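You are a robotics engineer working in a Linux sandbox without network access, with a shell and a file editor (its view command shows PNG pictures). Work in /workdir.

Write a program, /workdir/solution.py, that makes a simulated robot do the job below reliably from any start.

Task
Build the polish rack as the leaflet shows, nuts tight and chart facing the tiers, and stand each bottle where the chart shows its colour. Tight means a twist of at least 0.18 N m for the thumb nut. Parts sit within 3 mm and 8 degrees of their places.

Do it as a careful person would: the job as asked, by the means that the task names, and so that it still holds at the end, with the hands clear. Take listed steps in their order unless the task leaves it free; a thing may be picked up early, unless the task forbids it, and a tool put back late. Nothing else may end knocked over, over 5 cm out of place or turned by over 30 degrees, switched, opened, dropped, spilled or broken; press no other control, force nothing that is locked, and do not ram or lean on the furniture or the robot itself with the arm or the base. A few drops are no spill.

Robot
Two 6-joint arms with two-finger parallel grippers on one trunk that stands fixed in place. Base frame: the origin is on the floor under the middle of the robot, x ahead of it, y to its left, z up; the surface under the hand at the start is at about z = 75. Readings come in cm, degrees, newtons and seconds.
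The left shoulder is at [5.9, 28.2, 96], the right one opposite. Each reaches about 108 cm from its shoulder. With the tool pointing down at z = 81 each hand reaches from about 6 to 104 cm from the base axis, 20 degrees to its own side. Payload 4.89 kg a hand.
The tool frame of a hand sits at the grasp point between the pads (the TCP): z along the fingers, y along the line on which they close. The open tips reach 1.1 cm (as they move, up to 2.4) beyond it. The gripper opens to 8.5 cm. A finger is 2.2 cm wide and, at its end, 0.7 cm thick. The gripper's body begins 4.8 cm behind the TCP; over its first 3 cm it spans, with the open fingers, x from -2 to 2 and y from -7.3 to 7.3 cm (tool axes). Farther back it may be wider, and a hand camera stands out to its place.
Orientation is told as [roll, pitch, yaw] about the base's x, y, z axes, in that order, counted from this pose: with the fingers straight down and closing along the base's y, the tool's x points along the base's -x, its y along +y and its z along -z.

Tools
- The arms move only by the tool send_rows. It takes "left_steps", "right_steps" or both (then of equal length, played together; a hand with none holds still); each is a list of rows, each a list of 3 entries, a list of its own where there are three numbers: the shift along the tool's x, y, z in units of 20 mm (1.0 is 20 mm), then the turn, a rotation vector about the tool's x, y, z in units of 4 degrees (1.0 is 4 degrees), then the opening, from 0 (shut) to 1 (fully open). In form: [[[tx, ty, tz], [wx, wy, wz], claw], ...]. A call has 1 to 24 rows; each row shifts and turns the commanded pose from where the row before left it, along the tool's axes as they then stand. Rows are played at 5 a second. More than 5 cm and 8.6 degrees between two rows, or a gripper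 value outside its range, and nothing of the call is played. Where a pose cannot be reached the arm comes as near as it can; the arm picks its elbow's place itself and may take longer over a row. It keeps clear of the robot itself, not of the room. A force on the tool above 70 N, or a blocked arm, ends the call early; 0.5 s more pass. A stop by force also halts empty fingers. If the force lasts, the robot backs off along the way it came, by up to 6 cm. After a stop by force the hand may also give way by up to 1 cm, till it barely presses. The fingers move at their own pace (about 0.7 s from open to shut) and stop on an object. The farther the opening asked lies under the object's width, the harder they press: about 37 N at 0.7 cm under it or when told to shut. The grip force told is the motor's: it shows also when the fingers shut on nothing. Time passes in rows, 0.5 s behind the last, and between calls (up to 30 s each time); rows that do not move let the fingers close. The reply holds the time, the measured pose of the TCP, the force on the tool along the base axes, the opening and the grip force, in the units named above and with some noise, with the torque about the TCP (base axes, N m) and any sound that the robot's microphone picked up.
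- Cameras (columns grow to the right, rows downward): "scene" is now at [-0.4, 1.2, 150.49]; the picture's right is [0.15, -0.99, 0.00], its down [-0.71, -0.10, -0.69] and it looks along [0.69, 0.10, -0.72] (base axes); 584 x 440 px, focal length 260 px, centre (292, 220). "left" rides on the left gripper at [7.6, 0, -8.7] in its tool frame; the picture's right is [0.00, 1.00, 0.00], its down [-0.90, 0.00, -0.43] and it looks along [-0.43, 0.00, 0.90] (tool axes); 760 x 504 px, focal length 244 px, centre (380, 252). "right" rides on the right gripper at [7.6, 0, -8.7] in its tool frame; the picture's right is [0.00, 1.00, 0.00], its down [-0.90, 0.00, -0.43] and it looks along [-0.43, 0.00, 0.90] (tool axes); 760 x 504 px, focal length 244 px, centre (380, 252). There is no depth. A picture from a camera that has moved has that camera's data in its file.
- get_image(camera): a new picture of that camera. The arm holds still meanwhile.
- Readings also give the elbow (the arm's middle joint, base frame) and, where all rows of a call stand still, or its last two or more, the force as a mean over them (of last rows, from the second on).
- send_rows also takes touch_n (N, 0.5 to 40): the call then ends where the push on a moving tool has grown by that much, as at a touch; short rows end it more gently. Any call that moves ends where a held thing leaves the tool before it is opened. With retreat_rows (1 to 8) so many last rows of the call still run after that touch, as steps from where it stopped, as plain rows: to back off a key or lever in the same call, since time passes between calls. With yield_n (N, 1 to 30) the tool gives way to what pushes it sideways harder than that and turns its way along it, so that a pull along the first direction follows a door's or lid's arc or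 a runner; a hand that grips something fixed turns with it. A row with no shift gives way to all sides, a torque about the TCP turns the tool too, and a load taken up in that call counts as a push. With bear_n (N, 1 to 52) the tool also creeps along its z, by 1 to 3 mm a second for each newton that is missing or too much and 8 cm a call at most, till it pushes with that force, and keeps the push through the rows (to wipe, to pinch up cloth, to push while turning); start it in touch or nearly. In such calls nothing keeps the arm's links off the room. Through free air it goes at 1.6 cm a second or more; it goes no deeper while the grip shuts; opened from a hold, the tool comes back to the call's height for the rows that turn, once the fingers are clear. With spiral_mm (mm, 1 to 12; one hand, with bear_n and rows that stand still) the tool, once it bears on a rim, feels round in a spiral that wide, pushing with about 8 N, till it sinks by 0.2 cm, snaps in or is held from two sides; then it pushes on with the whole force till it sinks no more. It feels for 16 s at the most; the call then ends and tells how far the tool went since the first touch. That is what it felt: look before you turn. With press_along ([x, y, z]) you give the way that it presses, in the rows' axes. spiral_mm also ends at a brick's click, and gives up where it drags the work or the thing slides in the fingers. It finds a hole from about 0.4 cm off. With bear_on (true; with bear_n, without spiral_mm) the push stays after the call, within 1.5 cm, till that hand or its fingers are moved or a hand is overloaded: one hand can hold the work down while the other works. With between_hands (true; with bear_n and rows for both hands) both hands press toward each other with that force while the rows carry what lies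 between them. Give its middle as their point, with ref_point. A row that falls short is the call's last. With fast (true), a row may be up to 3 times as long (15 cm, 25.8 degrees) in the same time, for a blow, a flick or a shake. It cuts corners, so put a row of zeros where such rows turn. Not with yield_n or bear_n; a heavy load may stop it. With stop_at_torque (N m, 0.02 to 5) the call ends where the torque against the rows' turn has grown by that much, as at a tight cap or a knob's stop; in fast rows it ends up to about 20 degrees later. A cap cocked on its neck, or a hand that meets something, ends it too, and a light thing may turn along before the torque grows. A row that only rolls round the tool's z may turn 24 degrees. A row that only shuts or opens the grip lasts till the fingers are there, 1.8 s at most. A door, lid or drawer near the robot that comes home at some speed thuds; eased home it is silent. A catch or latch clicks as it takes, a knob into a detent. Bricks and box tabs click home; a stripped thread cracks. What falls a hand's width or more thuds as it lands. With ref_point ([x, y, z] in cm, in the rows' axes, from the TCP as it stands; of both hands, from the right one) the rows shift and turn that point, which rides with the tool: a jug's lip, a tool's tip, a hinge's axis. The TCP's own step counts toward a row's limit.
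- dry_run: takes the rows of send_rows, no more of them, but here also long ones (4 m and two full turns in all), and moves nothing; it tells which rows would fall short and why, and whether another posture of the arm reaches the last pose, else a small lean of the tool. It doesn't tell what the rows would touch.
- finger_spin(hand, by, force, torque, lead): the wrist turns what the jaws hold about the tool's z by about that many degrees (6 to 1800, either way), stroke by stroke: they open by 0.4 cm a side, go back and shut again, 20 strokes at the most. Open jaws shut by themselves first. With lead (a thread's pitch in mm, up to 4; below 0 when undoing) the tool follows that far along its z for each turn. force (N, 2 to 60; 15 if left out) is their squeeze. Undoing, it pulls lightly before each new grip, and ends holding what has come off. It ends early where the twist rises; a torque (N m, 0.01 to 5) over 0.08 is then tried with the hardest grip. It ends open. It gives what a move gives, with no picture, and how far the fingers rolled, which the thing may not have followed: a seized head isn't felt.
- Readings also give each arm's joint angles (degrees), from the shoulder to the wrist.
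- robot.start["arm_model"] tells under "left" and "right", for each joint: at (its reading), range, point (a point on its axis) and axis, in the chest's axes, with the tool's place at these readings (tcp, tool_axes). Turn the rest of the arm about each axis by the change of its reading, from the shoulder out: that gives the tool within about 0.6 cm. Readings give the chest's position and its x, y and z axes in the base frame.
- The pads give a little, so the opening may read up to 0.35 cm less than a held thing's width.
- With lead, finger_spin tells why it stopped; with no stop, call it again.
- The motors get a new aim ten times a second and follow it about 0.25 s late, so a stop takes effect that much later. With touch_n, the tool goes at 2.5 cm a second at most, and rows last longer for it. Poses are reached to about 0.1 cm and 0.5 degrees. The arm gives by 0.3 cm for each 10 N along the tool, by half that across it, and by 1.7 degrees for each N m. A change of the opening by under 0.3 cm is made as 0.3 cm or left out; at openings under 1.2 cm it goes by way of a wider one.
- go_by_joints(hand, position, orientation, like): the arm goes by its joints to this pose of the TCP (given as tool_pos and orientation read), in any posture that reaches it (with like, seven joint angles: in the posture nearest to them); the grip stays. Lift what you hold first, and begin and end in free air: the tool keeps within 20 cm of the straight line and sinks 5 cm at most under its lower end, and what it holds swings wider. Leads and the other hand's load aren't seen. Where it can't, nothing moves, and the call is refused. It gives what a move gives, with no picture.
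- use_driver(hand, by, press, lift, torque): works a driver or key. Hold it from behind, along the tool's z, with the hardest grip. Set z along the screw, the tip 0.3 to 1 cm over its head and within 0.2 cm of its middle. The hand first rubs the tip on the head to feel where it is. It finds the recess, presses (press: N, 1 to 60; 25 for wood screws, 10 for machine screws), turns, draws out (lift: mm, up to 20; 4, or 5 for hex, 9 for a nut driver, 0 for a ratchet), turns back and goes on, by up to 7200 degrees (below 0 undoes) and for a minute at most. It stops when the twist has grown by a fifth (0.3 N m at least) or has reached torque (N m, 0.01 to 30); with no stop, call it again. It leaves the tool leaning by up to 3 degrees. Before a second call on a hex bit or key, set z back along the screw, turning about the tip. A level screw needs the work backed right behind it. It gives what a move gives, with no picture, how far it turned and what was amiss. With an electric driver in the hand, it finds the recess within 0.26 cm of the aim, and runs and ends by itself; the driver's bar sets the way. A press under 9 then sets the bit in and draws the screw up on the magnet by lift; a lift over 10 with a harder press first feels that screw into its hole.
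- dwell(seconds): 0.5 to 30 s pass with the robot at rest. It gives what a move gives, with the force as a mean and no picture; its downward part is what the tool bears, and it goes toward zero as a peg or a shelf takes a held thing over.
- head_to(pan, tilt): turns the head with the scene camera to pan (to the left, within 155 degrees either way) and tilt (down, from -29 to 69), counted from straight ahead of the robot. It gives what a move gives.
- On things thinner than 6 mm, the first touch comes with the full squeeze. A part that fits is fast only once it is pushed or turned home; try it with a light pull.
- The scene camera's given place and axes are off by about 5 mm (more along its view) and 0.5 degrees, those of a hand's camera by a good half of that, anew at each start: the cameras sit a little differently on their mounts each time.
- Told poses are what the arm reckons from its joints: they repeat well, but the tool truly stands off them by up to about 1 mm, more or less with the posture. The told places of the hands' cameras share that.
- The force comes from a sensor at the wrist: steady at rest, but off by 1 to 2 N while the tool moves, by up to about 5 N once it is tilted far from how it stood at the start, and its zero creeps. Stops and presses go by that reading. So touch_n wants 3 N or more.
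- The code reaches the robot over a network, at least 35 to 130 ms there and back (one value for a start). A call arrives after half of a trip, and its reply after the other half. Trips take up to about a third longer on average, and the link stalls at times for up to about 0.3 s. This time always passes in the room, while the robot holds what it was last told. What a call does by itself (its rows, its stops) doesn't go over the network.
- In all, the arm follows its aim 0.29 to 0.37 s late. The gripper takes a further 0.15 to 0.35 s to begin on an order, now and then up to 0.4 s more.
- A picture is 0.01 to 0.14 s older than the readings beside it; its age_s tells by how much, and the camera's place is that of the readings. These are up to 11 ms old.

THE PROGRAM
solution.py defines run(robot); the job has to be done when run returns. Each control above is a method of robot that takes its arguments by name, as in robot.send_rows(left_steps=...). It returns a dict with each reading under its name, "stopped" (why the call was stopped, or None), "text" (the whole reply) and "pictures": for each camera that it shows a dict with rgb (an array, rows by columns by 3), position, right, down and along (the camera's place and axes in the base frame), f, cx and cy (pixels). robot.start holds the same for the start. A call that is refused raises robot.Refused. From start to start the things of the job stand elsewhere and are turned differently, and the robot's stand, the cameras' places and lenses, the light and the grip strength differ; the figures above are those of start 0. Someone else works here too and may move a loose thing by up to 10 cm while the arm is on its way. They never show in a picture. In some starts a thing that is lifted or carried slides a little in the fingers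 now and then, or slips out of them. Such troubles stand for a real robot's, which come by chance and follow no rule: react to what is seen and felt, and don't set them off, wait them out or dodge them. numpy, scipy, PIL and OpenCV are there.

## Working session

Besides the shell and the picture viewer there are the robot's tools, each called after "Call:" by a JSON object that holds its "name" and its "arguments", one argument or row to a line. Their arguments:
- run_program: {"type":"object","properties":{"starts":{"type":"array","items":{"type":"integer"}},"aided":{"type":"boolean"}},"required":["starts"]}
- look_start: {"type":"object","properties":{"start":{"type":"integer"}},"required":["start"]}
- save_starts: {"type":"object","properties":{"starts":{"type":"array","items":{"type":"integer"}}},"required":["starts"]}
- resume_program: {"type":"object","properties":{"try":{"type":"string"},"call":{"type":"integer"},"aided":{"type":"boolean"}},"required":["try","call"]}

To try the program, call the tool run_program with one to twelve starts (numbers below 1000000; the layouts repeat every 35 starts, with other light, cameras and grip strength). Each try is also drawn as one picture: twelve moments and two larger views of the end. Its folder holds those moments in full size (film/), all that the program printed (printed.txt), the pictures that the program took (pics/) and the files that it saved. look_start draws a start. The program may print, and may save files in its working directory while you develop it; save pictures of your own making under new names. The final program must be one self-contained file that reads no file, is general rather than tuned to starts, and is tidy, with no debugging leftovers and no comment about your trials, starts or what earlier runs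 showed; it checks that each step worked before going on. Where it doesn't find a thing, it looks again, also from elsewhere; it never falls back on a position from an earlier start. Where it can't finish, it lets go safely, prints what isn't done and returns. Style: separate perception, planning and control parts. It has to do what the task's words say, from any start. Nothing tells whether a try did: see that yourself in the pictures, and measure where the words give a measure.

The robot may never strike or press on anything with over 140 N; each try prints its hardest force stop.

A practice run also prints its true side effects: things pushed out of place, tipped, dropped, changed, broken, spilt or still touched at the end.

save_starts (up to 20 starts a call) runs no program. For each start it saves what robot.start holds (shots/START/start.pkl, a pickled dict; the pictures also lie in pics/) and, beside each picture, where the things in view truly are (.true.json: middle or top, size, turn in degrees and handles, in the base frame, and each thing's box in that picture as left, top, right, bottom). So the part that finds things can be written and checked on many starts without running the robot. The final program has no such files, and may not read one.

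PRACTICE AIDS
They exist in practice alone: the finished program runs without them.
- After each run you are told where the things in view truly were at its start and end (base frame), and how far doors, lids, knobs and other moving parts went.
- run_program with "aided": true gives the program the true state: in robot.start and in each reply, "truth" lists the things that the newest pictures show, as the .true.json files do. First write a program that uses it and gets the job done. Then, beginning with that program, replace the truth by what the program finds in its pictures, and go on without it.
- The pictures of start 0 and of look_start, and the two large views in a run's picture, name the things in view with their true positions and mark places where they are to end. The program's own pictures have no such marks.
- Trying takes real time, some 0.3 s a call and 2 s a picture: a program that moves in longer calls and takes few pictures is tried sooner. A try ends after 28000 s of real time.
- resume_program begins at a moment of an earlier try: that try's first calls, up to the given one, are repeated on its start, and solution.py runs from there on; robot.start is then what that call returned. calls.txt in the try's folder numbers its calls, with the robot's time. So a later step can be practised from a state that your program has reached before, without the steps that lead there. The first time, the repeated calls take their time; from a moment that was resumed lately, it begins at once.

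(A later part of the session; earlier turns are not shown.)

```bash
cd /workdir && wc -l dev/p*.py && ls runs
```

```text
   120 dev/p1_geometry.py
   305 dev/p2_models.py
   296 dev/p3_fit.py
   604 dev/p4_find.py
   343 dev/p5_planning.py
   290 dev/p6_control.py
   489 dev/p7_job.py
  2447 total
003_start0
004_start1
005_start0
006_start0
007_start0
008_start0
009_start0
010_start0
011_start0
012_start1
012_start10
012_start11
012_start14
012_start17
012_start22
012_start29
012_start3
012_start31
012_start32
013_start0
013_start2
013_start4
013_start5
014_start1
014_start3
014_start32
014_start4
015_start36
015_start38
015_start64
015_start67
016_start102
016_start63
016_start71
016_start81
017_start15
017_start6
017_start7
017_start8
018_start12
018_start13
018_start16
018_start18
018_start19
018_start20
018_start21
018_start23
018_start24
018_start25
018_start50
018_start9
019_start48
019_start55
019_start69
019_start99
020_start114
020_start115
020_start119
020_start120
020_start122
020_start126
020_start127
020_start131
020_start132
020_start135
020_start136
020_start138
021_start141
021_start142
021_start143
021_start151
021_start152
021_start153
021_start158
021_start165
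021_start167
021_start168
021_start169
021_start172
```

```bash
cd /workdir && cat dev/p1_geometry.py dev/p2_models.py
```

```text
"""Builds the polish rack and stands the bottles in it as its colour chart shows.

Lengths are in cm and poses are 4 x 4 matrices. The file has five parts:
geometry and part models, perception, planning, control, and the job itself.
"""
import contextlib
import functools
import itertools
from dataclasses import dataclass, replace

import cv2
import numpy as np
from scipy import ndimage
from scipy.linalg import block_diag
from scipy.optimize import least_squares, linear_sum_assignment
from scipy.spatial import cKDTree
from scipy.spatial.transform import Rotation

# =============================================================================
# Geometry
# =============================================================================

X, Y, Z = np.eye(3)
POINTING_DOWN = np.diag([-1.0, 1.0, -1.0, 1.0])


def unit(vector):
    vector = np.asarray(vector, float)
    return vector / np.maximum(np.linalg.norm(vector, axis=-1, keepdims=True), 1e-9)


def shift(x=0.0, y=0.0, z=0.0):
    pose = np.eye(4)
    pose[:3, 3] = x, y, z
    return pose


def turn(axis, degrees):
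    pose = np.eye(4)
    pose[:3, :3] = Rotation.from_rotvec(unit(axis) * np.radians(degrees)).as_matrix()
    return pose


def pose_from_axes(position, x, y, z):
    pose = shift(*position)
    pose[:3, :3] = Rotation.from_matrix(np.column_stack([x, y, z])).as_matrix()
    return pose


def pose_along(position, z, x_hint):
    """A pose with the given z axis, whose x axis lies as near to the hint as it can."""
    z = unit(z)
    y = unit(np.cross(z, x_hint))
    return pose_from_axes(position, np.cross(y, z), y, z)


def level_pose(position, yaw):
    return shift(*position) @ turn(Z, yaw)


def pose_from_step(step):
    """A pose from three shifts and a rotation vector in radians."""
    pose = shift(*step[:3])
    pose[:3, :3] = Rotation.from_rotvec(step[3:]).as_matrix()
    return pose


def step_between(first, second):
    """The shift and rotation vector that lead from one pose to another, in the axes of the first."""
    change = inverse(first) @ second
    return np.r_[change[:3, 3], Rotation.from_matrix(change[:3, :3]).as_rotvec()]


def inverse(pose):
    result = np.eye(4)
    result[:3, :3] = pose[:3, :3].T
    result[:3, 3] = -pose[:3, :3].T @ pose[:3, 3]
    return result


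def transform(pose, points):
    return np.asarray(points, float) @ pose[:3, :3].T + pose[:3, 3]


def place_of(pose):
    return pose[:3, 3].copy()


def yaw_of(pose):
    return float(np.degrees(np.arctan2(pose[1, 0], pose[0, 0])))


def angle_between(first, second):
    return float(np.degrees(np.arccos(np.clip(unit(first) @ unit(second), -1, 1))))


def tilt_of(pose):
    return angle_between(pose[:3, 2], Z)


def distance(first, second):
    return float(np.linalg.norm(first[:3, 3] - second[:3, 3]))


def turn_between(first, second):
    return float(np.degrees(np.linalg.norm(step_between(first, second)[3:])))


def heading(yaw):
    return np.array([np.cos(np.radians(yaw)), np.sin(np.radians(yaw)), 0.0])


def wrapped(degrees):
    return (degrees + 180.0) % 360.0 - 180.0


def raised(pose, height):
    return shift(z=height) @ pose


# =============================================================================
# Models of the parts and of the hand
# =============================================================================
# In every part's own axes x runs to the back of the rack, y along its width, z up.

class Shape:
    """The solids of a part, the edges by which it shows in a picture, and core points that show its materials."""

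    SPACING = 0.3

    def __init__(self, name, materials=(), core=()):
        self.name = name
        self.materials = materials
        self.core = np.array(core, float)
        self.boxes = []
        self.lathes = []
        self.edges = np.zeros((0, 7, 3))

    def add_edge(self, points, tangents, face, other_face=None, brighter=False):
        """A face is (vector across it, its normal); `brighter` says the first face outshines its neighbour."""
        other_face = other_face or (np.zeros(3), np.zeros(3))
        columns = [points, tangents, *face, *other_face, np.full(3, float(brighter))]
        rows = np.stack([np.broadcast_to(column, np.shape(points)) for column in columns], axis=1)
        self.edges = np.concatenate([self.edges, rows])

    def add_line(self, start, end, face, other_face=None, brighter=False):
        start, end = np.array(start, float), np.array(end, float)
        count = max(2, round(np.linalg.norm(end - start) / self.SPACING + 0.01))
        shares = (np.arange(count)[:, None] + 1) / (count + 1)
        self.add_edge(start + shares * (end - start), unit(end - start), face, other_face, brighter)

    def add_circle(self, centre, radius, count, normal=Z, brighter=True):
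        first = unit(np.cross(Y, normal))
        angles = np.linspace(0, 2 * np.pi, count, endpoint=False)[:, None]
        outward = np.cos(angles) * first + np.sin(angles) * np.cross(normal, first)
        self.add_edge(centre + radius * outward, np.cross(normal, outward), (outward * 9, normal), brighter=brighter)

    def add_rim(self, corners, wall=None, brighter=False):
        """The rim of a level face, anticlockwise seen from above; clockwise, it is the rim of a slot."""
        corners = np.array(corners, float)
        for start, end in zip(corners, np.roll(corners, -1, axis=0)):
            inward = np.cross(Z, unit(end - start))
            wall_face = (-Z * wall, -inward) if wall else None
            self.add_line(start, end, (inward * 2, Z), wall_face, brighter)

    def add_plate(self, outline, thickness_axis):
        """A plate with the given outline on its middle plane, anticlockwise seen from where the axis points."""
        outline = np.array(outline, float)
        half = np.array(thickness_axis) / 2
        normal = unit(half)
        for before, start, end in zip(np.roll(outline, 1, axis=0), outline, np.roll(outline, -1, axis=0)):
            inward = np.cross(normal, unit(end - start))
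            for sign in (1, -1):
                self.add_line(start + sign * half, end + sign * half, (inward * 1.5, sign * normal), (-2 * sign * half, -inward))
            self.add_line(start - half, start + half, (end - start, -inward),
                          (before - start, -np.cross(normal, unit(start - before))))

    def add_box(self, low, high):
        self.boxes.append((np.array(low, float), np.array(high, float)))

    def add_lathe(self, x, y, profile):
        """An upright turned solid; the profile lists (height, radius)."""
        self.lathes.append((np.array([x, y, 0.0]), np.array(profile, float)))


def rectangle(half_x, half_y, z, y=0.0):
    return [(-half_x, y - half_y, z), (half_x, y - half_y, z), (half_x, y + half_y, z), (-half_x, y + half_y, z)]


def ring_points(radius, z, count):
    angles = np.linspace(0, 2 * np.pi, count, endpoint=False)
    return np.column_stack([radius * np.cos(angles), radius * np.sin(angles), np.full(count, z)])


TABLE_Z = 75.0
TRAY_Z = 75.9
TRAY_HALF = (10.35, 14.9)
HOLDER_Z = 77.5
HOLDER_HALF = (6.8, 1.3)
HALF_SPAN = 8.3
BASE_HALF = (8.8, 11.0)
BASE_HEIGHT = 1.6
SLOT_HALF = (6.05, 0.65)
SIDE_THICKNESS = 1.2
TONGUE_HALF, TONGUE_DEPTH = 6.0, 1.2
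SIDE_HALF = 8.2
STEP_FRONTS = (-8.2, -3.6, 1.0, 5.6)
STEP_HEIGHTS = (1.5, 4.7, 7.9, 12.9)
PEG_XS = (-6.0, -1.4, 3.2)
PEG_RADIUS, PEG_HEIGHT = 0.4, 1.4
STUD_X, STUD_RADIUS, STUD_TOP = 6.9, 0.25, 15.1
TIER_HALF = (2.1, 9.5)
TIER_HEIGHT = 2.0
TIER_HOLE_RADIUS = 0.45
SOCKET_YS = (4.6, 0.0, -4.6)
SOCKET_RADIUS, SOCKET_DEPTH = 1.47, 1.4
BAR_HALF = (1.3, 9.5)
BAR_HEIGHT = 0.8
BAR_HOLE_RADIUS = 0.33
PANEL_HALF = (0.3, 4.1)
CHART_HEIGHT = 10.5
DOT_YS = (2.6, 0.0, -2.6)
DOT_HEIGHTS = (3.4, 5.5, 7.6)
DOT_RADIUS = 0.9
NUT_RADIUS, NUT_HEIGHT, NUT_HOLE_RADIUS = 1.28, 1.9, 0.29
COLLAR_RADIUS, COLLAR_HEIGHT = 0.75, 0.7
THREAD_PITCH = 0.08
NUT_ON_STUD = 1.3
BODY_PROFILE = ((0.0, 1.2), (0.2, 1.38), (3.35, 1.38), (3.72, 1.23), (4.0, 0.82))
CAP_PROFILE = ((4.2, 0.85), (7.17, 0.77))
BOTTLE_HEIGHT, BOTTLE_RADIUS, CAP_RADIUS = 7.2, 1.4, 0.82


def base_shape():
    """Its origin is the middle of the top face."""
    shape = Shape("base", ("wood", "brass"), list(itertools.product((-7, 0, 7), (-10, -5, 0, 5, 10), [0])))
    shape.add_box((-BASE_HALF[0], -BASE_HALF[1], -BASE_HEIGHT), (*BASE_HALF, 0))
    shape.add_rim(rectangle(*BASE_HALF, 0), wall=BASE_HEIGHT)
    for y in (-HALF_SPAN, HALF_SPAN):
        shape.add_rim(rectangle(*SLOT_HALF, 0, y)[::-1], brighter=True)
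    return shape


def side_shape():
    """Its origin is the middle of the tongue's root."""
    shape = Shape("side", ("wood", "brass"), [(x, 0, z) for x, top in ((-2.5, 4), (2, 7), (4.5, 7), (6.9, 12))
                                              for z in (4, 7, 9.5, 12) if z <= top])
    half = SIDE_THICKNESS / 2
    outline = [(-SIDE_HALF, 0, 0), (SIDE_HALF, 0, 0)]
    backs = (*STEP_FRONTS[1:], SIDE_HALF)
    for front, back, height in list(zip(STEP_FRONTS, backs, STEP_HEIGHTS))[::-1]:
        outline += [(back, 0, height), (front, 0, height)]
        shape.add_box((front, -half, 0), (SIDE_HALF, half, height))
    shape.add_plate(outline, -Y * SIDE_THICKNESS)
    shape.add_box((-TONGUE_HALF, -half, -TONGUE_DEPTH), (TONGUE_HALF, half, 0.1))
    for x, z in zip(PEG_XS, STEP_HEIGHTS):
        shape.add_lathe(x, 0, [(z, PEG_RADIUS), (z + PEG_HEIGHT - 0.4, PEG_RADIUS), (z + PEG_HEIGHT, 0.22)])
    shape.add_box((STUD_X - STUD_RADIUS, -STUD_RADIUS, 0), (STUD_X + STUD_RADIUS, STUD_RADIUS, STUD_TOP))
    return shape


def tier_shape():
    """Its origin is the middle of the underside."""
    shape = Shape("tier", ("white", "glare"), list(itertools.product((-1.2, 1.2), (-8.5, -7, -2.3, 2.3, 7, 8.5), [1.8])))
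    shape.add_box((-TIER_HALF[0], -TIER_HALF[1], 0), (*TIER_HALF, TIER_HEIGHT))
    shape.add_rim(rectangle(*TIER_HALF, TIER_HEIGHT), wall=TIER_HEIGHT, brighter=True)
    for y in (-HALF_SPAN, HALF_SPAN):
        shape.add_circle(np.array([0, y, TIER_HEIGHT]), TIER_HOLE_RADIUS, 24)
    for y in SOCKET_YS:
        shape.add_circle(np.array([0, y, TIER_HEIGHT]), SOCKET_RADIUS, 36)
    return shape


def chart_shape():
    """Its origin is the middle of the bar's underside; the print faces along -x."""
    shape = Shape("chart", ("white", "glare"), list(itertools.product((-0.6, 0.6), (-9, -7, -5.5, 5.5, 7, 9), [0.7])))
    shape.add_box((-BAR_HALF[0], -BAR_HALF[1], 0), (*BAR_HALF, BAR_HEIGHT))
    shape.add_box((-PANEL_HALF[0], -PANEL_HALF[1], 0), (*PANEL_HALF, CHART_HEIGHT))
    shape.add_rim(rectangle(*BAR_HALF, BAR_HEIGHT), wall=BAR_HEIGHT, brighter=True)
    half = PANEL_HALF[1]
    shape.add_plate([(0, -half, 0.1), (0, half, 0.1), (0, half, CHART_HEIGHT), (0, -half, CHART_HEIGHT)],
                    X * 2 * PANEL_HALF[0])
    for y in (-HALF_SPAN, HALF_SPAN):
        shape.add_circle(np.array([0, y, BAR_HEIGHT]), BAR_HOLE_RADIUS, 28)
    for y, z in itertools.product(DOT_YS, DOT_HEIGHTS):
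        shape.add_circle(np.array([-PANEL_HALF[0], y, z]), DOT_RADIUS, 16, normal=-X, brighter=False)
    return shape


def nut_shape():
    shape = Shape("nut", ("brass", "yellow", "wood", "glare"), ring_points(0.8, 1.3, 8))
    shape.add_lathe(0, 0, [(0, COLLAR_RADIUS), (COLLAR_HEIGHT, COLLAR_RADIUS)])
    shape.add_lathe(0, 0, [(COLLAR_HEIGHT, NUT_RADIUS), (NUT_HEIGHT, NUT_RADIUS)])
    shape.add_circle(Z * NUT_HEIGHT, NUT_HOLE_RADIUS, 32)
    return shape


def bottle_shape():
    shape = Shape("bottle", core=[(0, 0, z) for z in (0.7, 1.5, 2.5, 3.3, 4.6, 5.2, 5.9, 6.6)])
    shape.add_lathe(0, 0, BODY_PROFILE)
    shape.add_lathe(0, 0, CAP_PROFILE)
    return shape


def block_shape(name, half, height):
    """A plain block; its origin is the middle of the top face."""
    shape = Shape(name)
    shape.add_box((-half[0], -half[1], -height), (*half, 0))
    return shape


def leaflet_shape():
    """The leaflet on its stand, with a margin; its origin is the middle of its foot."""
    shape = Shape("leaflet")
    shape.add_box((0, -25, 0), (4, 25, 31))
    return shape


def lamp_shape():
    """The room that the nail lamp takes beside the leaflet, with a margin; its origin is the leaflet's."""
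    shape = Shape("lamp")
    shape.add_box((-6, -52, 0), (24, -20.5, 11))
    return shape


BASE, SIDE, TIER, CHART = base_shape(), side_shape(), tier_shape(), chart_shape()
NUT, BOTTLE = nut_shape(), bottle_shape()
TRAY, HOLDER = block_shape("tray", TRAY_HALF, TRAY_Z - TABLE_Z), block_shape("holder", HOLDER_HALF, HOLDER_Z - TRAY_Z)
LEAFLET, LAMP = leaflet_shape(), lamp_shape()
FIXTURES = TRAY, HOLDER, LEAFLET, LAMP

FULL_OPENING = 8.5
CAMERA_IN_TOOL = pose_from_axes((7.63, 0, -8.76), Y, (-0.903, 0, -0.43), (-0.43, 0, 0.903))


def tip_reach(opening):
    """How far the finger tips stand beyond the TCP."""
    link = 5.7
    return 2.4 - 0.93 * (link - np.sqrt(link ** 2 - (opening / 2 - 0.5) ** 2))


def finger_blocks(opening):
    """The fingers and the palm as blocks; each is two rectangles (half x, inner y, outer y, z) in tool axes."""
    gap, tip, share = opening / 2, tip_reach(opening), opening / FULL_OPENING
    elbow_y, elbow_z = 6.4 + 1.4 * share - 0.9 * share ** 2, -6.4 - 2.7 * share
    one_side = [
        ((1.1, gap, gap + 0.72, tip), (1.1, gap, gap + 0.72, tip - 3.75)),
        ((0.8, gap, gap + 1.35, tip - 0.6), (0.8, gap, gap + 1.35, tip - 4.2)),
        ((1.5, gap + 0.15, gap + 1.5, tip - 3.9), (1.5, gap + 0.15, gap + 3.1, tip - 4.9)),
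        ((1.8, gap + 0.1, gap + 1.6, tip - 4.6), (1.95, 0.6, 2.2, -8.0)),
        ((1.6, gap + 1.8, gap + 3.2, tip - 4.9), (1.6, elbow_y - 1.6, elbow_y, elbow_z)),
        ((1.6, 3.0, elbow_y, elbow_z + 1.0), (1.6, 3.0, elbow_y, elbow_z - 0.6)),
        ((1.9, 0.0, 2.2, -4.8), (2.0, 0.0, 4.1, -7.8)),
        ((2.0, 0.0, 4.1, -7.8), (2.2, 0.0, 3.8, -10.3)),
    ]
    return [np.array([[(sx * half_x, sign * y, z) for sx in (-1, 1) for y in (inner, outer)]
                      for half_x, inner, outer, z in block])
            for block in one_side for sign in (1, -1)]


def block_points(block, spacing):
    """Points along the edges of a block that is given as two rectangles."""
    corners = np.reshape(block, (8, 3))
    points = []
    for first, second in itertools.combinations(range(8), 2):
        if first ^ second in (1, 2, 4):
            count = int(np.linalg.norm(corners[first] - corners[second]) / spacing) + 2
            points.append(np.linspace(corners[first], corners[second], count))
    return np.concatenate(points)


def box_points(low, high, spacing):
    return block_points(list(itertools.product(*zip(low, high))), spacing)


@functools.cache
def hand_points(opening):
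    """Points on the hand's surface, in tool axes."""
    blocks = finger_blocks(opening)
    return np.concatenate([
        *(block_points(block, 0.6) for block in blocks[:4]),
        *(block_points(block, 1.2) for block in blocks[4:]),
        *(ring_points(3.8, -z, 16) for z in (10.3, 12.5, 15, 18, 21)),
        box_points((-5.5, -1.5, -12.3), (-2.9, 1.5, -8.3), 1.2),
        box_points((6.3, -1.5, -11.7), (9.9, 1.5, -8.1), 1.2)])


@functools.cache
def surface_points(shape):
    """Points on a part's surface, in its own axes."""
    boxes = [box_points(low, high, 1.2) for low, high in shape.boxes]
    rings = [centre + ring_points(radius, z, 8) for centre, profile in shape.lathes for z, radius in profile]
    return np.concatenate(boxes + rings)


def gap_to(item, points):
    """The least distance from the points to the item; below zero where one lies inside."""
    local = transform(inverse(item.pose), points)
    gaps = [np.abs(local - (low + high) / 2) - (high - low) / 2 for low, high in item.shape.boxes]
    for centre, profile in item.shape.lathes:
        radial = np.linalg.norm((local - centre)[:, :2], axis=1)
        for (bottom, lower), (top, upper) in zip(profile, profile[1:]):
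            gaps.append(np.column_stack([radial - max(lower, upper),
                                         np.abs(local[:, 2] - (bottom + top) / 2) - (top - bottom) / 2]))
    return min(float((np.linalg.norm(np.maximum(gap, 0), axis=1) + np.minimum(gap.max(axis=1), 0)).min()) for gap in gaps)


@functools.cache
def bounding_ball(shape):
    points = surface_points(shape)
    middle = (points.min(axis=0) + points.max(axis=0)) / 2
    return middle, float(np.linalg.norm(points - middle, axis=1).max())


def clearance(points, obstacles, enough=3.0):
    """The least gap between the points and the obstacles; it is not told beyond what is enough."""
    least = enough
    for item in obstacles:
        middle, radius = bounding_ball(item.shape)
        near = points[((points - transform(item.pose, middle)) ** 2).sum(axis=1) < (radius + max(least, 0)) ** 2]
        if len(near):
            least = min(least, gap_to(item, near))
    return least
```

```bash
cd /workdir && cat dev/p3_fit.py
```

```text
# =============================================================================
# Perception: pictures, and fitting a part's edges to them
# =============================================================================

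@dataclass(eq=False)
class Item:
    """A part and where it is; once it is built in, its seat is its pose in the base's axes."""
    shape: Shape
    pose: np.ndarray
    colour: str = ""
    support: float = 0.0
    seat: np.ndarray | None = None

    @property
    def place(self):
        return place_of(self.pose)

    @property
    def middle(self):
        return transform(self.pose, bounding_ball(self.shape)[0])

    @property
    def points(self):
        return transform(self.pose, surface_points(self.shape))

    @property
    def materials(self):
        return self.shape.materials or (self.colour,)

    def __str__(self):
        return f"{self.colour} {self.shape.name}".strip()


class Mount:
    """How far a camera truly sits from its stated place, in its own axes, and the tone in which it shows the table."""

    def __init__(self):
        self.error = np.eye(4)
        self.table_tone = np.array([0.08, -0.18, 5.35])


# Tones are logarithms of red / green, blue / green and brightness, counted from the table's tone.
PAINTS = {
    "red": (0.89, 0.12, -0.27), "orange": (0.54, -0.62, -0.1), "yellow": (0.1, -0.93, -0.07),
    "green": (-0.54, -0.45, -0.47), "teal": (-0.85, 0.11, -0.45), "blue": (-0.27, 0.74, -0.44),
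    "purple": (0.34, 0.75, -0.58), "pink": (0.38, 0.32, -0.03), "black": (0.02, 0.07, -1.3)}
SURFACES = [
    ("white", (-0.05, 0.11, 0.08)), ("white", (-0.05, 0.12, -0.32)), ("table", (0.0, 0.0, 0.0)),
    ("table", (0.05, -0.06, -0.14)), ("table", (0.05, -0.09, -0.58)), ("wood", (0.17, -0.25, -0.14)),
    ("wood", (0.25, -0.37, -0.39)), ("wood", (0.24, -0.31, -0.84)), ("wood", (0.22, -0.17, -1.14)),
    ("brass", (0.18, -0.65, -0.4)), ("brass", (0.18, -0.5, -0.94)), ("other", (0.21, 0.08, -0.09)),
    ("other", (0.64, 0.37, -0.44))]
BASE_TONE = (0.167, -0.266, -0.105)
TONE_WEIGHTS = np.array([1, 1, 0.3])
GLOSS = np.array([-0.02, 0.08, -0.04])
MATERIALS = [*PAINTS, *dict(SURFACES), "glare"]


def tone_of(log_rgb):
    return np.stack([log_rgb[..., 0] - log_rgb[..., 1], log_rgb[..., 2] - log_rgb[..., 1], log_rgb.max(axis=-1)], axis=-1)


@functools.cache
def material_table():
    """The material that lies nearest to each tone, on a grid of 0.04 from -2 up."""
    glossy = [(name, 0.7 * np.array(tone) + 0.3 * GLOSS) for name, tone in PAINTS.items()]
    names, tones = zip(*PAINTS.items(), *glossy, *SURFACES)
    grid = np.moveaxis(np.indices((100, 100, 100)), 0, -1) * 0.04 - 1.98
    nearest = cKDTree(np.array(tones) * TONE_WEIGHTS).query(grid * TONE_WEIGHTS)[1]
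    return np.array([MATERIALS.index(name) for name in names], np.uint8)[nearest]


class View:
    """A picture with its camera; for a hand's camera, also with what the fingers hide."""

    def __init__(self, picture, mount, tool=None, opening=FULL_OPENING):
        self.rgb = np.asarray(picture["rgb"], np.float32)
        self.log_rgb = np.log(self.rgb + 12)
        self.mount = mount
        self.stated = pose_from_axes(picture["position"], picture["right"], picture["down"], picture["along"])
        self.focal = picture["f"]
        self.centre = np.array([picture["cx"], picture["cy"]]) - 0.5
        self.tool = tool
        self.open = np.zeros(self.rgb.shape[:2], np.uint8)
        self.open[3:-3, 3:-3] = 1
        if tool is not None:
            for block in finger_blocks(opening):
                self.hide(transform(tool, block.reshape(-1, 3)))

    @property
    def camera(self):
        return self.stated @ self.mount.error

    @property
    def eye(self):
        return place_of(self.camera)

    def materials(self):
        """Each pixel's number in MATERIALS."""
        tones = tone_of(cv2.GaussianBlur(self.log_rgb, None, 0.7)) - self.mount.table_tone
        cells = np.clip((tones + 2) / 0.04, 0, 99).astype(int)
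        numbers = material_table()[cells[..., 0], cells[..., 1], cells[..., 2]]
        numbers[(self.rgb[..., :2].min(axis=-1) > 228) & (self.rgb[..., 2] > 150)] = MATERIALS.index("glare")
        return numbers

    def forget_materials(self):
        vars(self).pop("materials", None)

    def project(self, points):
        """Pixels and depths of points."""
        local = transform(inverse(self.camera), points)
        depth = local[..., 2]
        return self.centre + self.focal * local[..., :2] / np.maximum(depth, 0.5)[..., None], depth

    def rays(self, pixels):
        slopes = (np.asarray(pixels, float) - self.centre) / self.focal
        return unit(np.concatenate([slopes, np.ones_like(slopes[..., :1])], axis=-1) @ self.camera[:3, :3].T)

    def hide(self, points):
        hull = cv2.convexHull(np.round(self.project(points)[0]).astype(np.int32))
        cv2.fillConvexPoly(self.open, hull, 0)
        cv2.polylines(self.open, [hull], True, 0, 5)

    @staticmethod
    def sample(pixels, image, interpolation=cv2.INTER_LINEAR):
        flat = np.asarray(pixels, np.float32).reshape(-1, 2)
        padded = np.zeros((len(flat) // 512 + 1, 512, 2), np.float32)
        padded.reshape(-1, 2)[:len(flat)] = flat
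        values = cv2.remap(image, padded, None, interpolation, borderMode=cv2.BORDER_CONSTANT)
        return values.reshape(-1, *image.shape[2:])[:len(flat)].reshape(*np.shape(pixels)[:-1], *image.shape[2:])

    def shows(self, points):
        pixels, depth = self.project(points)
        return (self.sample(pixels, self.open, cv2.INTER_NEAREST) > 0) & (depth > 1)


def hidden_by(item, eye, points, margin):
    """Which points the item's solids, grown by the margin, hide from the eye."""
    into_item = inverse(item.pose)
    start = transform(into_item, eye)
    span = transform(into_item, points) - start
    span[np.abs(span) < 1e-9] = 1e-9
    hidden = np.zeros(len(points), bool)
    for low, high in item.shape.boxes:
        first, second = (low - margin - start) / span, (high + margin - start) / span
        enter, leave = np.minimum(first, second).max(axis=1), np.maximum(first, second).min(axis=1)
        hidden |= (enter < leave) & (enter < 1) & (leave > 0)
    for centre, profile in item.shape.lathes:
        offset = (start - centre)[:2]
        closest = -(span[:, :2] @ offset) / (span[:, :2] ** 2).sum(axis=1)
        for (bottom, lower), (top, upper) in zip(profile, profile[1:]):
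            first, second = (bottom - start[2]) / span[:, 2], (top + min(margin, 0) - start[2]) / span[:, 2]
            enter, leave = np.maximum(np.minimum(first, second), 0), np.minimum(np.maximum(first, second), 1)
            miss = np.linalg.norm(offset + span[:, :2] * np.clip(closest, enter, leave)[:, None], axis=1)
            hidden |= (enter < leave) & (miss < min(lower, upper) + margin)
    return hidden


def lathe_outline(centre, profile, eye):
    """Edge rows for the outline of a turned solid as the eye sees it."""
    toward = (eye - centre) * (1, 1, 0)
    reach = max(np.linalg.norm(toward), 1e-6)
    front, across = toward / reach, np.cross(Z, toward / reach)
    rows = []
    for (bottom, lower), (top, upper) in zip(profile, profile[1:]):
        slope = (upper - lower) / (top - bottom)
        for share in np.arange(0.5, (count := max(1, round((top - bottom) / 0.22)))) / count:
            z, radius = bottom + share * (top - bottom), lower + share * (upper - lower)
            cosine = (radius + slope * (eye[2] - z)) / reach
            for sign in (1, -1) if abs(cosine) < 0.9 else ():
                outward = cosine * front + sign * np.sqrt(1 - cosine ** 2) * across
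                rows.append((centre + radius * outward + z * Z, unit(Z + slope * outward), -outward))
    for (z, radius), whole in ((profile[0], False), (profile[-1], eye[2] > profile[-1, 0])):
        for angle in np.linspace(0, 2 * np.pi, int(10 + 20 * radius), endpoint=False) if radius > 0.5 else ():
            outward = np.cos(angle) * front + np.sin(angle) * across
            facing = np.cos(angle) * reach > radius
            if whole or facing == ((z == profile[0, 0]) == (eye[2] > z)):
                rows.append((centre + radius * outward + z * Z, np.cross(Z, outward), -outward))
    edges = np.zeros((len(rows), 7, 3))
    edges[:, :3] = np.reshape(rows, (-1, 3, 3))
    return edges


def visible_edges(view, item, blockers=()):
    """The item's edge points that the view can show: their numbers, places, picture normals and known contrast."""
    eye = transform(inverse(item.pose), view.eye)
    edges = np.concatenate([item.shape.edges, *(lathe_outline(*lathe, eye) for lathe in item.shape.lathes)])
    points = transform(item.pose, edges[:, 0])
    pixels, _ = view.project(points)

    def picture_step(vectors):
        return (view.project(points + 0.01 * vectors @ item.pose[:3, :3].T)[0] - pixels) * 100

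    along = picture_step(edges[:, 1])
    normals = unit(along[:, ::-1] * (1, -1))
    widths = [(picture_step(edges[:, column]) * normals).sum(axis=1) for column in (2, 4)]
    normals *= np.where(widths[0] < 0, -1, 1)[:, None]
    facing = [((eye - edges[:, 0]) * edges[:, column]).sum(axis=1) > 0 for column in (3, 5)]
    usable = view.shows(points) & (facing[0] | facing[1] | ~edges[:, 3].any(axis=1))
    usable &= np.linalg.norm(along, axis=1) > 1.5
    for seen, width in zip(facing, widths):
        usable &= ~(seen & (np.abs(width) < 3.5) & (np.abs(width) > 0.4))
    usable &= ~hidden_by(item, view.eye, points, -0.06)
    for other in blockers:
        if other is not item:
            usable &= ~hidden_by(other, view.eye, points, 0.08)
    numbers = np.flatnonzero(usable)
    return numbers, points[numbers], normals[numbers], (edges[numbers, 6, 0] > 0) & facing[0][numbers]


def search_edges(view, pixels, normals, rising, reach):
    """Offset along each normal to the best edge within reach, and that edge's strength."""
    offsets = np.arange(-reach - 3, reach + 3.1, 0.5)
    lines = pixels[:, None] + offsets[None, :, None] * normals[:, None]
    sideways = normals[:, None, ::-1] * (1, -1)
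    profile = sum(view.sample(lines + k * sideways, view.rgb, cv2.INTER_CUBIC) for k in (-0.8, 0, 0.8)) / 3
    slope = ndimage.gaussian_filter1d(profile.reshape(*lines.shape[:2], -1), 1.6, axis=1, order=1, mode="nearest") * 2
    strength = np.sqrt((slope ** 2).mean(axis=2))
    peak = np.zeros(strength.shape, bool)
    peak[:, 1:-1] = (strength[:, 1:-1] >= strength[:, :-2]) & (strength[:, 1:-1] > strength[:, 2:])
    peak &= (np.abs(offsets) <= reach) & (~rising[:, None] | (slope.sum(axis=2) > 0))
    peak &= view.sample(lines, view.open, cv2.INTER_NEAREST) > 0
    merit = peak * strength * np.exp(-(offsets / reach) ** 2)
    rows, best = np.arange(len(pixels)), np.clip(merit.argmax(axis=1), 1, len(offsets) - 2)
    before, at, after = (strength[rows, best + k] for k in (-1, 0, 1))
    fraction = np.clip(0.5 * (before - after) / np.minimum(before - 2 * at + after, -1e-6), -1, 1)
    return offsets[best] + 0.5 * fraction, at * (merit.max(axis=1) > 0)


def freedom(x=1e3, y=1e3, z=1e3, roll=1e3, pitch=1e3, yaw=1e3):
    """The stiffness that lets a fit move a part about so far (cm, degrees) along and about its own axes."""
    return np.diag(1 / np.array([x, y, z, *np.radians([roll, pitch, yaw])]) ** 2)


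def freedom_about(frame, stiffness):
    """The same for a freedom that is meant along and about the axes of a frame, given in the part's axes."""
    rotation = frame[:3, :3].T
    change = np.block([[rotation, rotation @ np.cross(place_of(frame), np.eye(3))], [np.zeros((3, 3)), rotation]])
    return change.T @ stiffness @ change


FREE = freedom()
FLAT = freedom(z=0.004, roll=0.01, pitch=0.01)
LEVEL = freedom(roll=0.01, pitch=0.01)
MOUNT_FREEDOM = freedom(0.1, 0.1, 0.1, 0.2, 0.2, 0.2)
COARSE_TO_FINE = (9, 9, 6, 4, 3, 2, 2, 2)
FINE = (4, 3, 2, 2, 2)


def fit(items, views, freedoms, reaches=COARSE_TO_FINE, blockers=(), mount=None):
    """Moves the items (and the camera mount, if given) till their edges lie on those in the views.

    Each item's support becomes the share of its visible edges that were found.
    """
    anchors = [item.pose.copy() for item in items]
    size = 6 * len(items) + 6
    stiffness = block_diag(*freedoms, MOUNT_FREEDOM)
    for reach in reaches:
        normal_matrix, gradient = stiffness.copy(), np.zeros(size)
        gradient[:-6] = np.concatenate([step_between(item.pose, anchor) for item, anchor in zip(items, anchors)])
        gradient[-6:] = step_between(mount.error, np.eye(4)) if mount else 0
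        gradient = stiffness @ gradient
        for index, item in enumerate(items):
            found = total = 0
            columns = np.r_[6 * index:6 * index + 6, size - 6:size]
            for view in views:
                _, points, normals, rising = visible_edges(view, item, [*items, *blockers])
                if len(points) < 6:
                    continue
                offsets, strength = search_edges(view, view.project(points)[0], normals, rising, reach)
                found += np.sum((strength > 2.5) & (np.abs(offsets) < 1.0))
                total += len(points)
                weights = np.clip((strength - 1.5) / 10, 0, 1) / (1 + (offsets / (0.2 * reach)) ** 2)
                slopes = edge_slopes(view, item, points, normals)
                slopes[:, 6:] *= view.mount is mount
                normal_matrix[np.ix_(columns, columns)] += slopes.T @ (slopes * weights[:, None])
                gradient[columns] += slopes.T @ (weights * offsets)
            item.support = found / max(total, 30)
        steps = np.linalg.solve(normal_matrix, gradient).reshape(-1, 6)
        for item, step in zip(items, steps):
            item.pose = item.pose @ pose_from_step(step)
        if mount:
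            mount.error = mount.error @ pose_from_step(steps[-1])


def edge_slopes(view, item, points, normals):
    """Pixels that each edge point moves along its normal per unit step of the item, and of the camera."""
    local = transform(inverse(view.camera), points)
    in_camera = np.column_stack([normals, -(normals * local[:, :2]).sum(axis=1) / local[:, 2]])
    in_camera *= view.focal / local[:, 2:]
    in_item = in_camera @ view.camera[:3, :3].T @ item.pose[:3, :3]
    lever = transform(inverse(item.pose), points)
    return np.column_stack([in_item, np.cross(lever, in_item), -in_camera, -np.cross(local, in_camera)])
```

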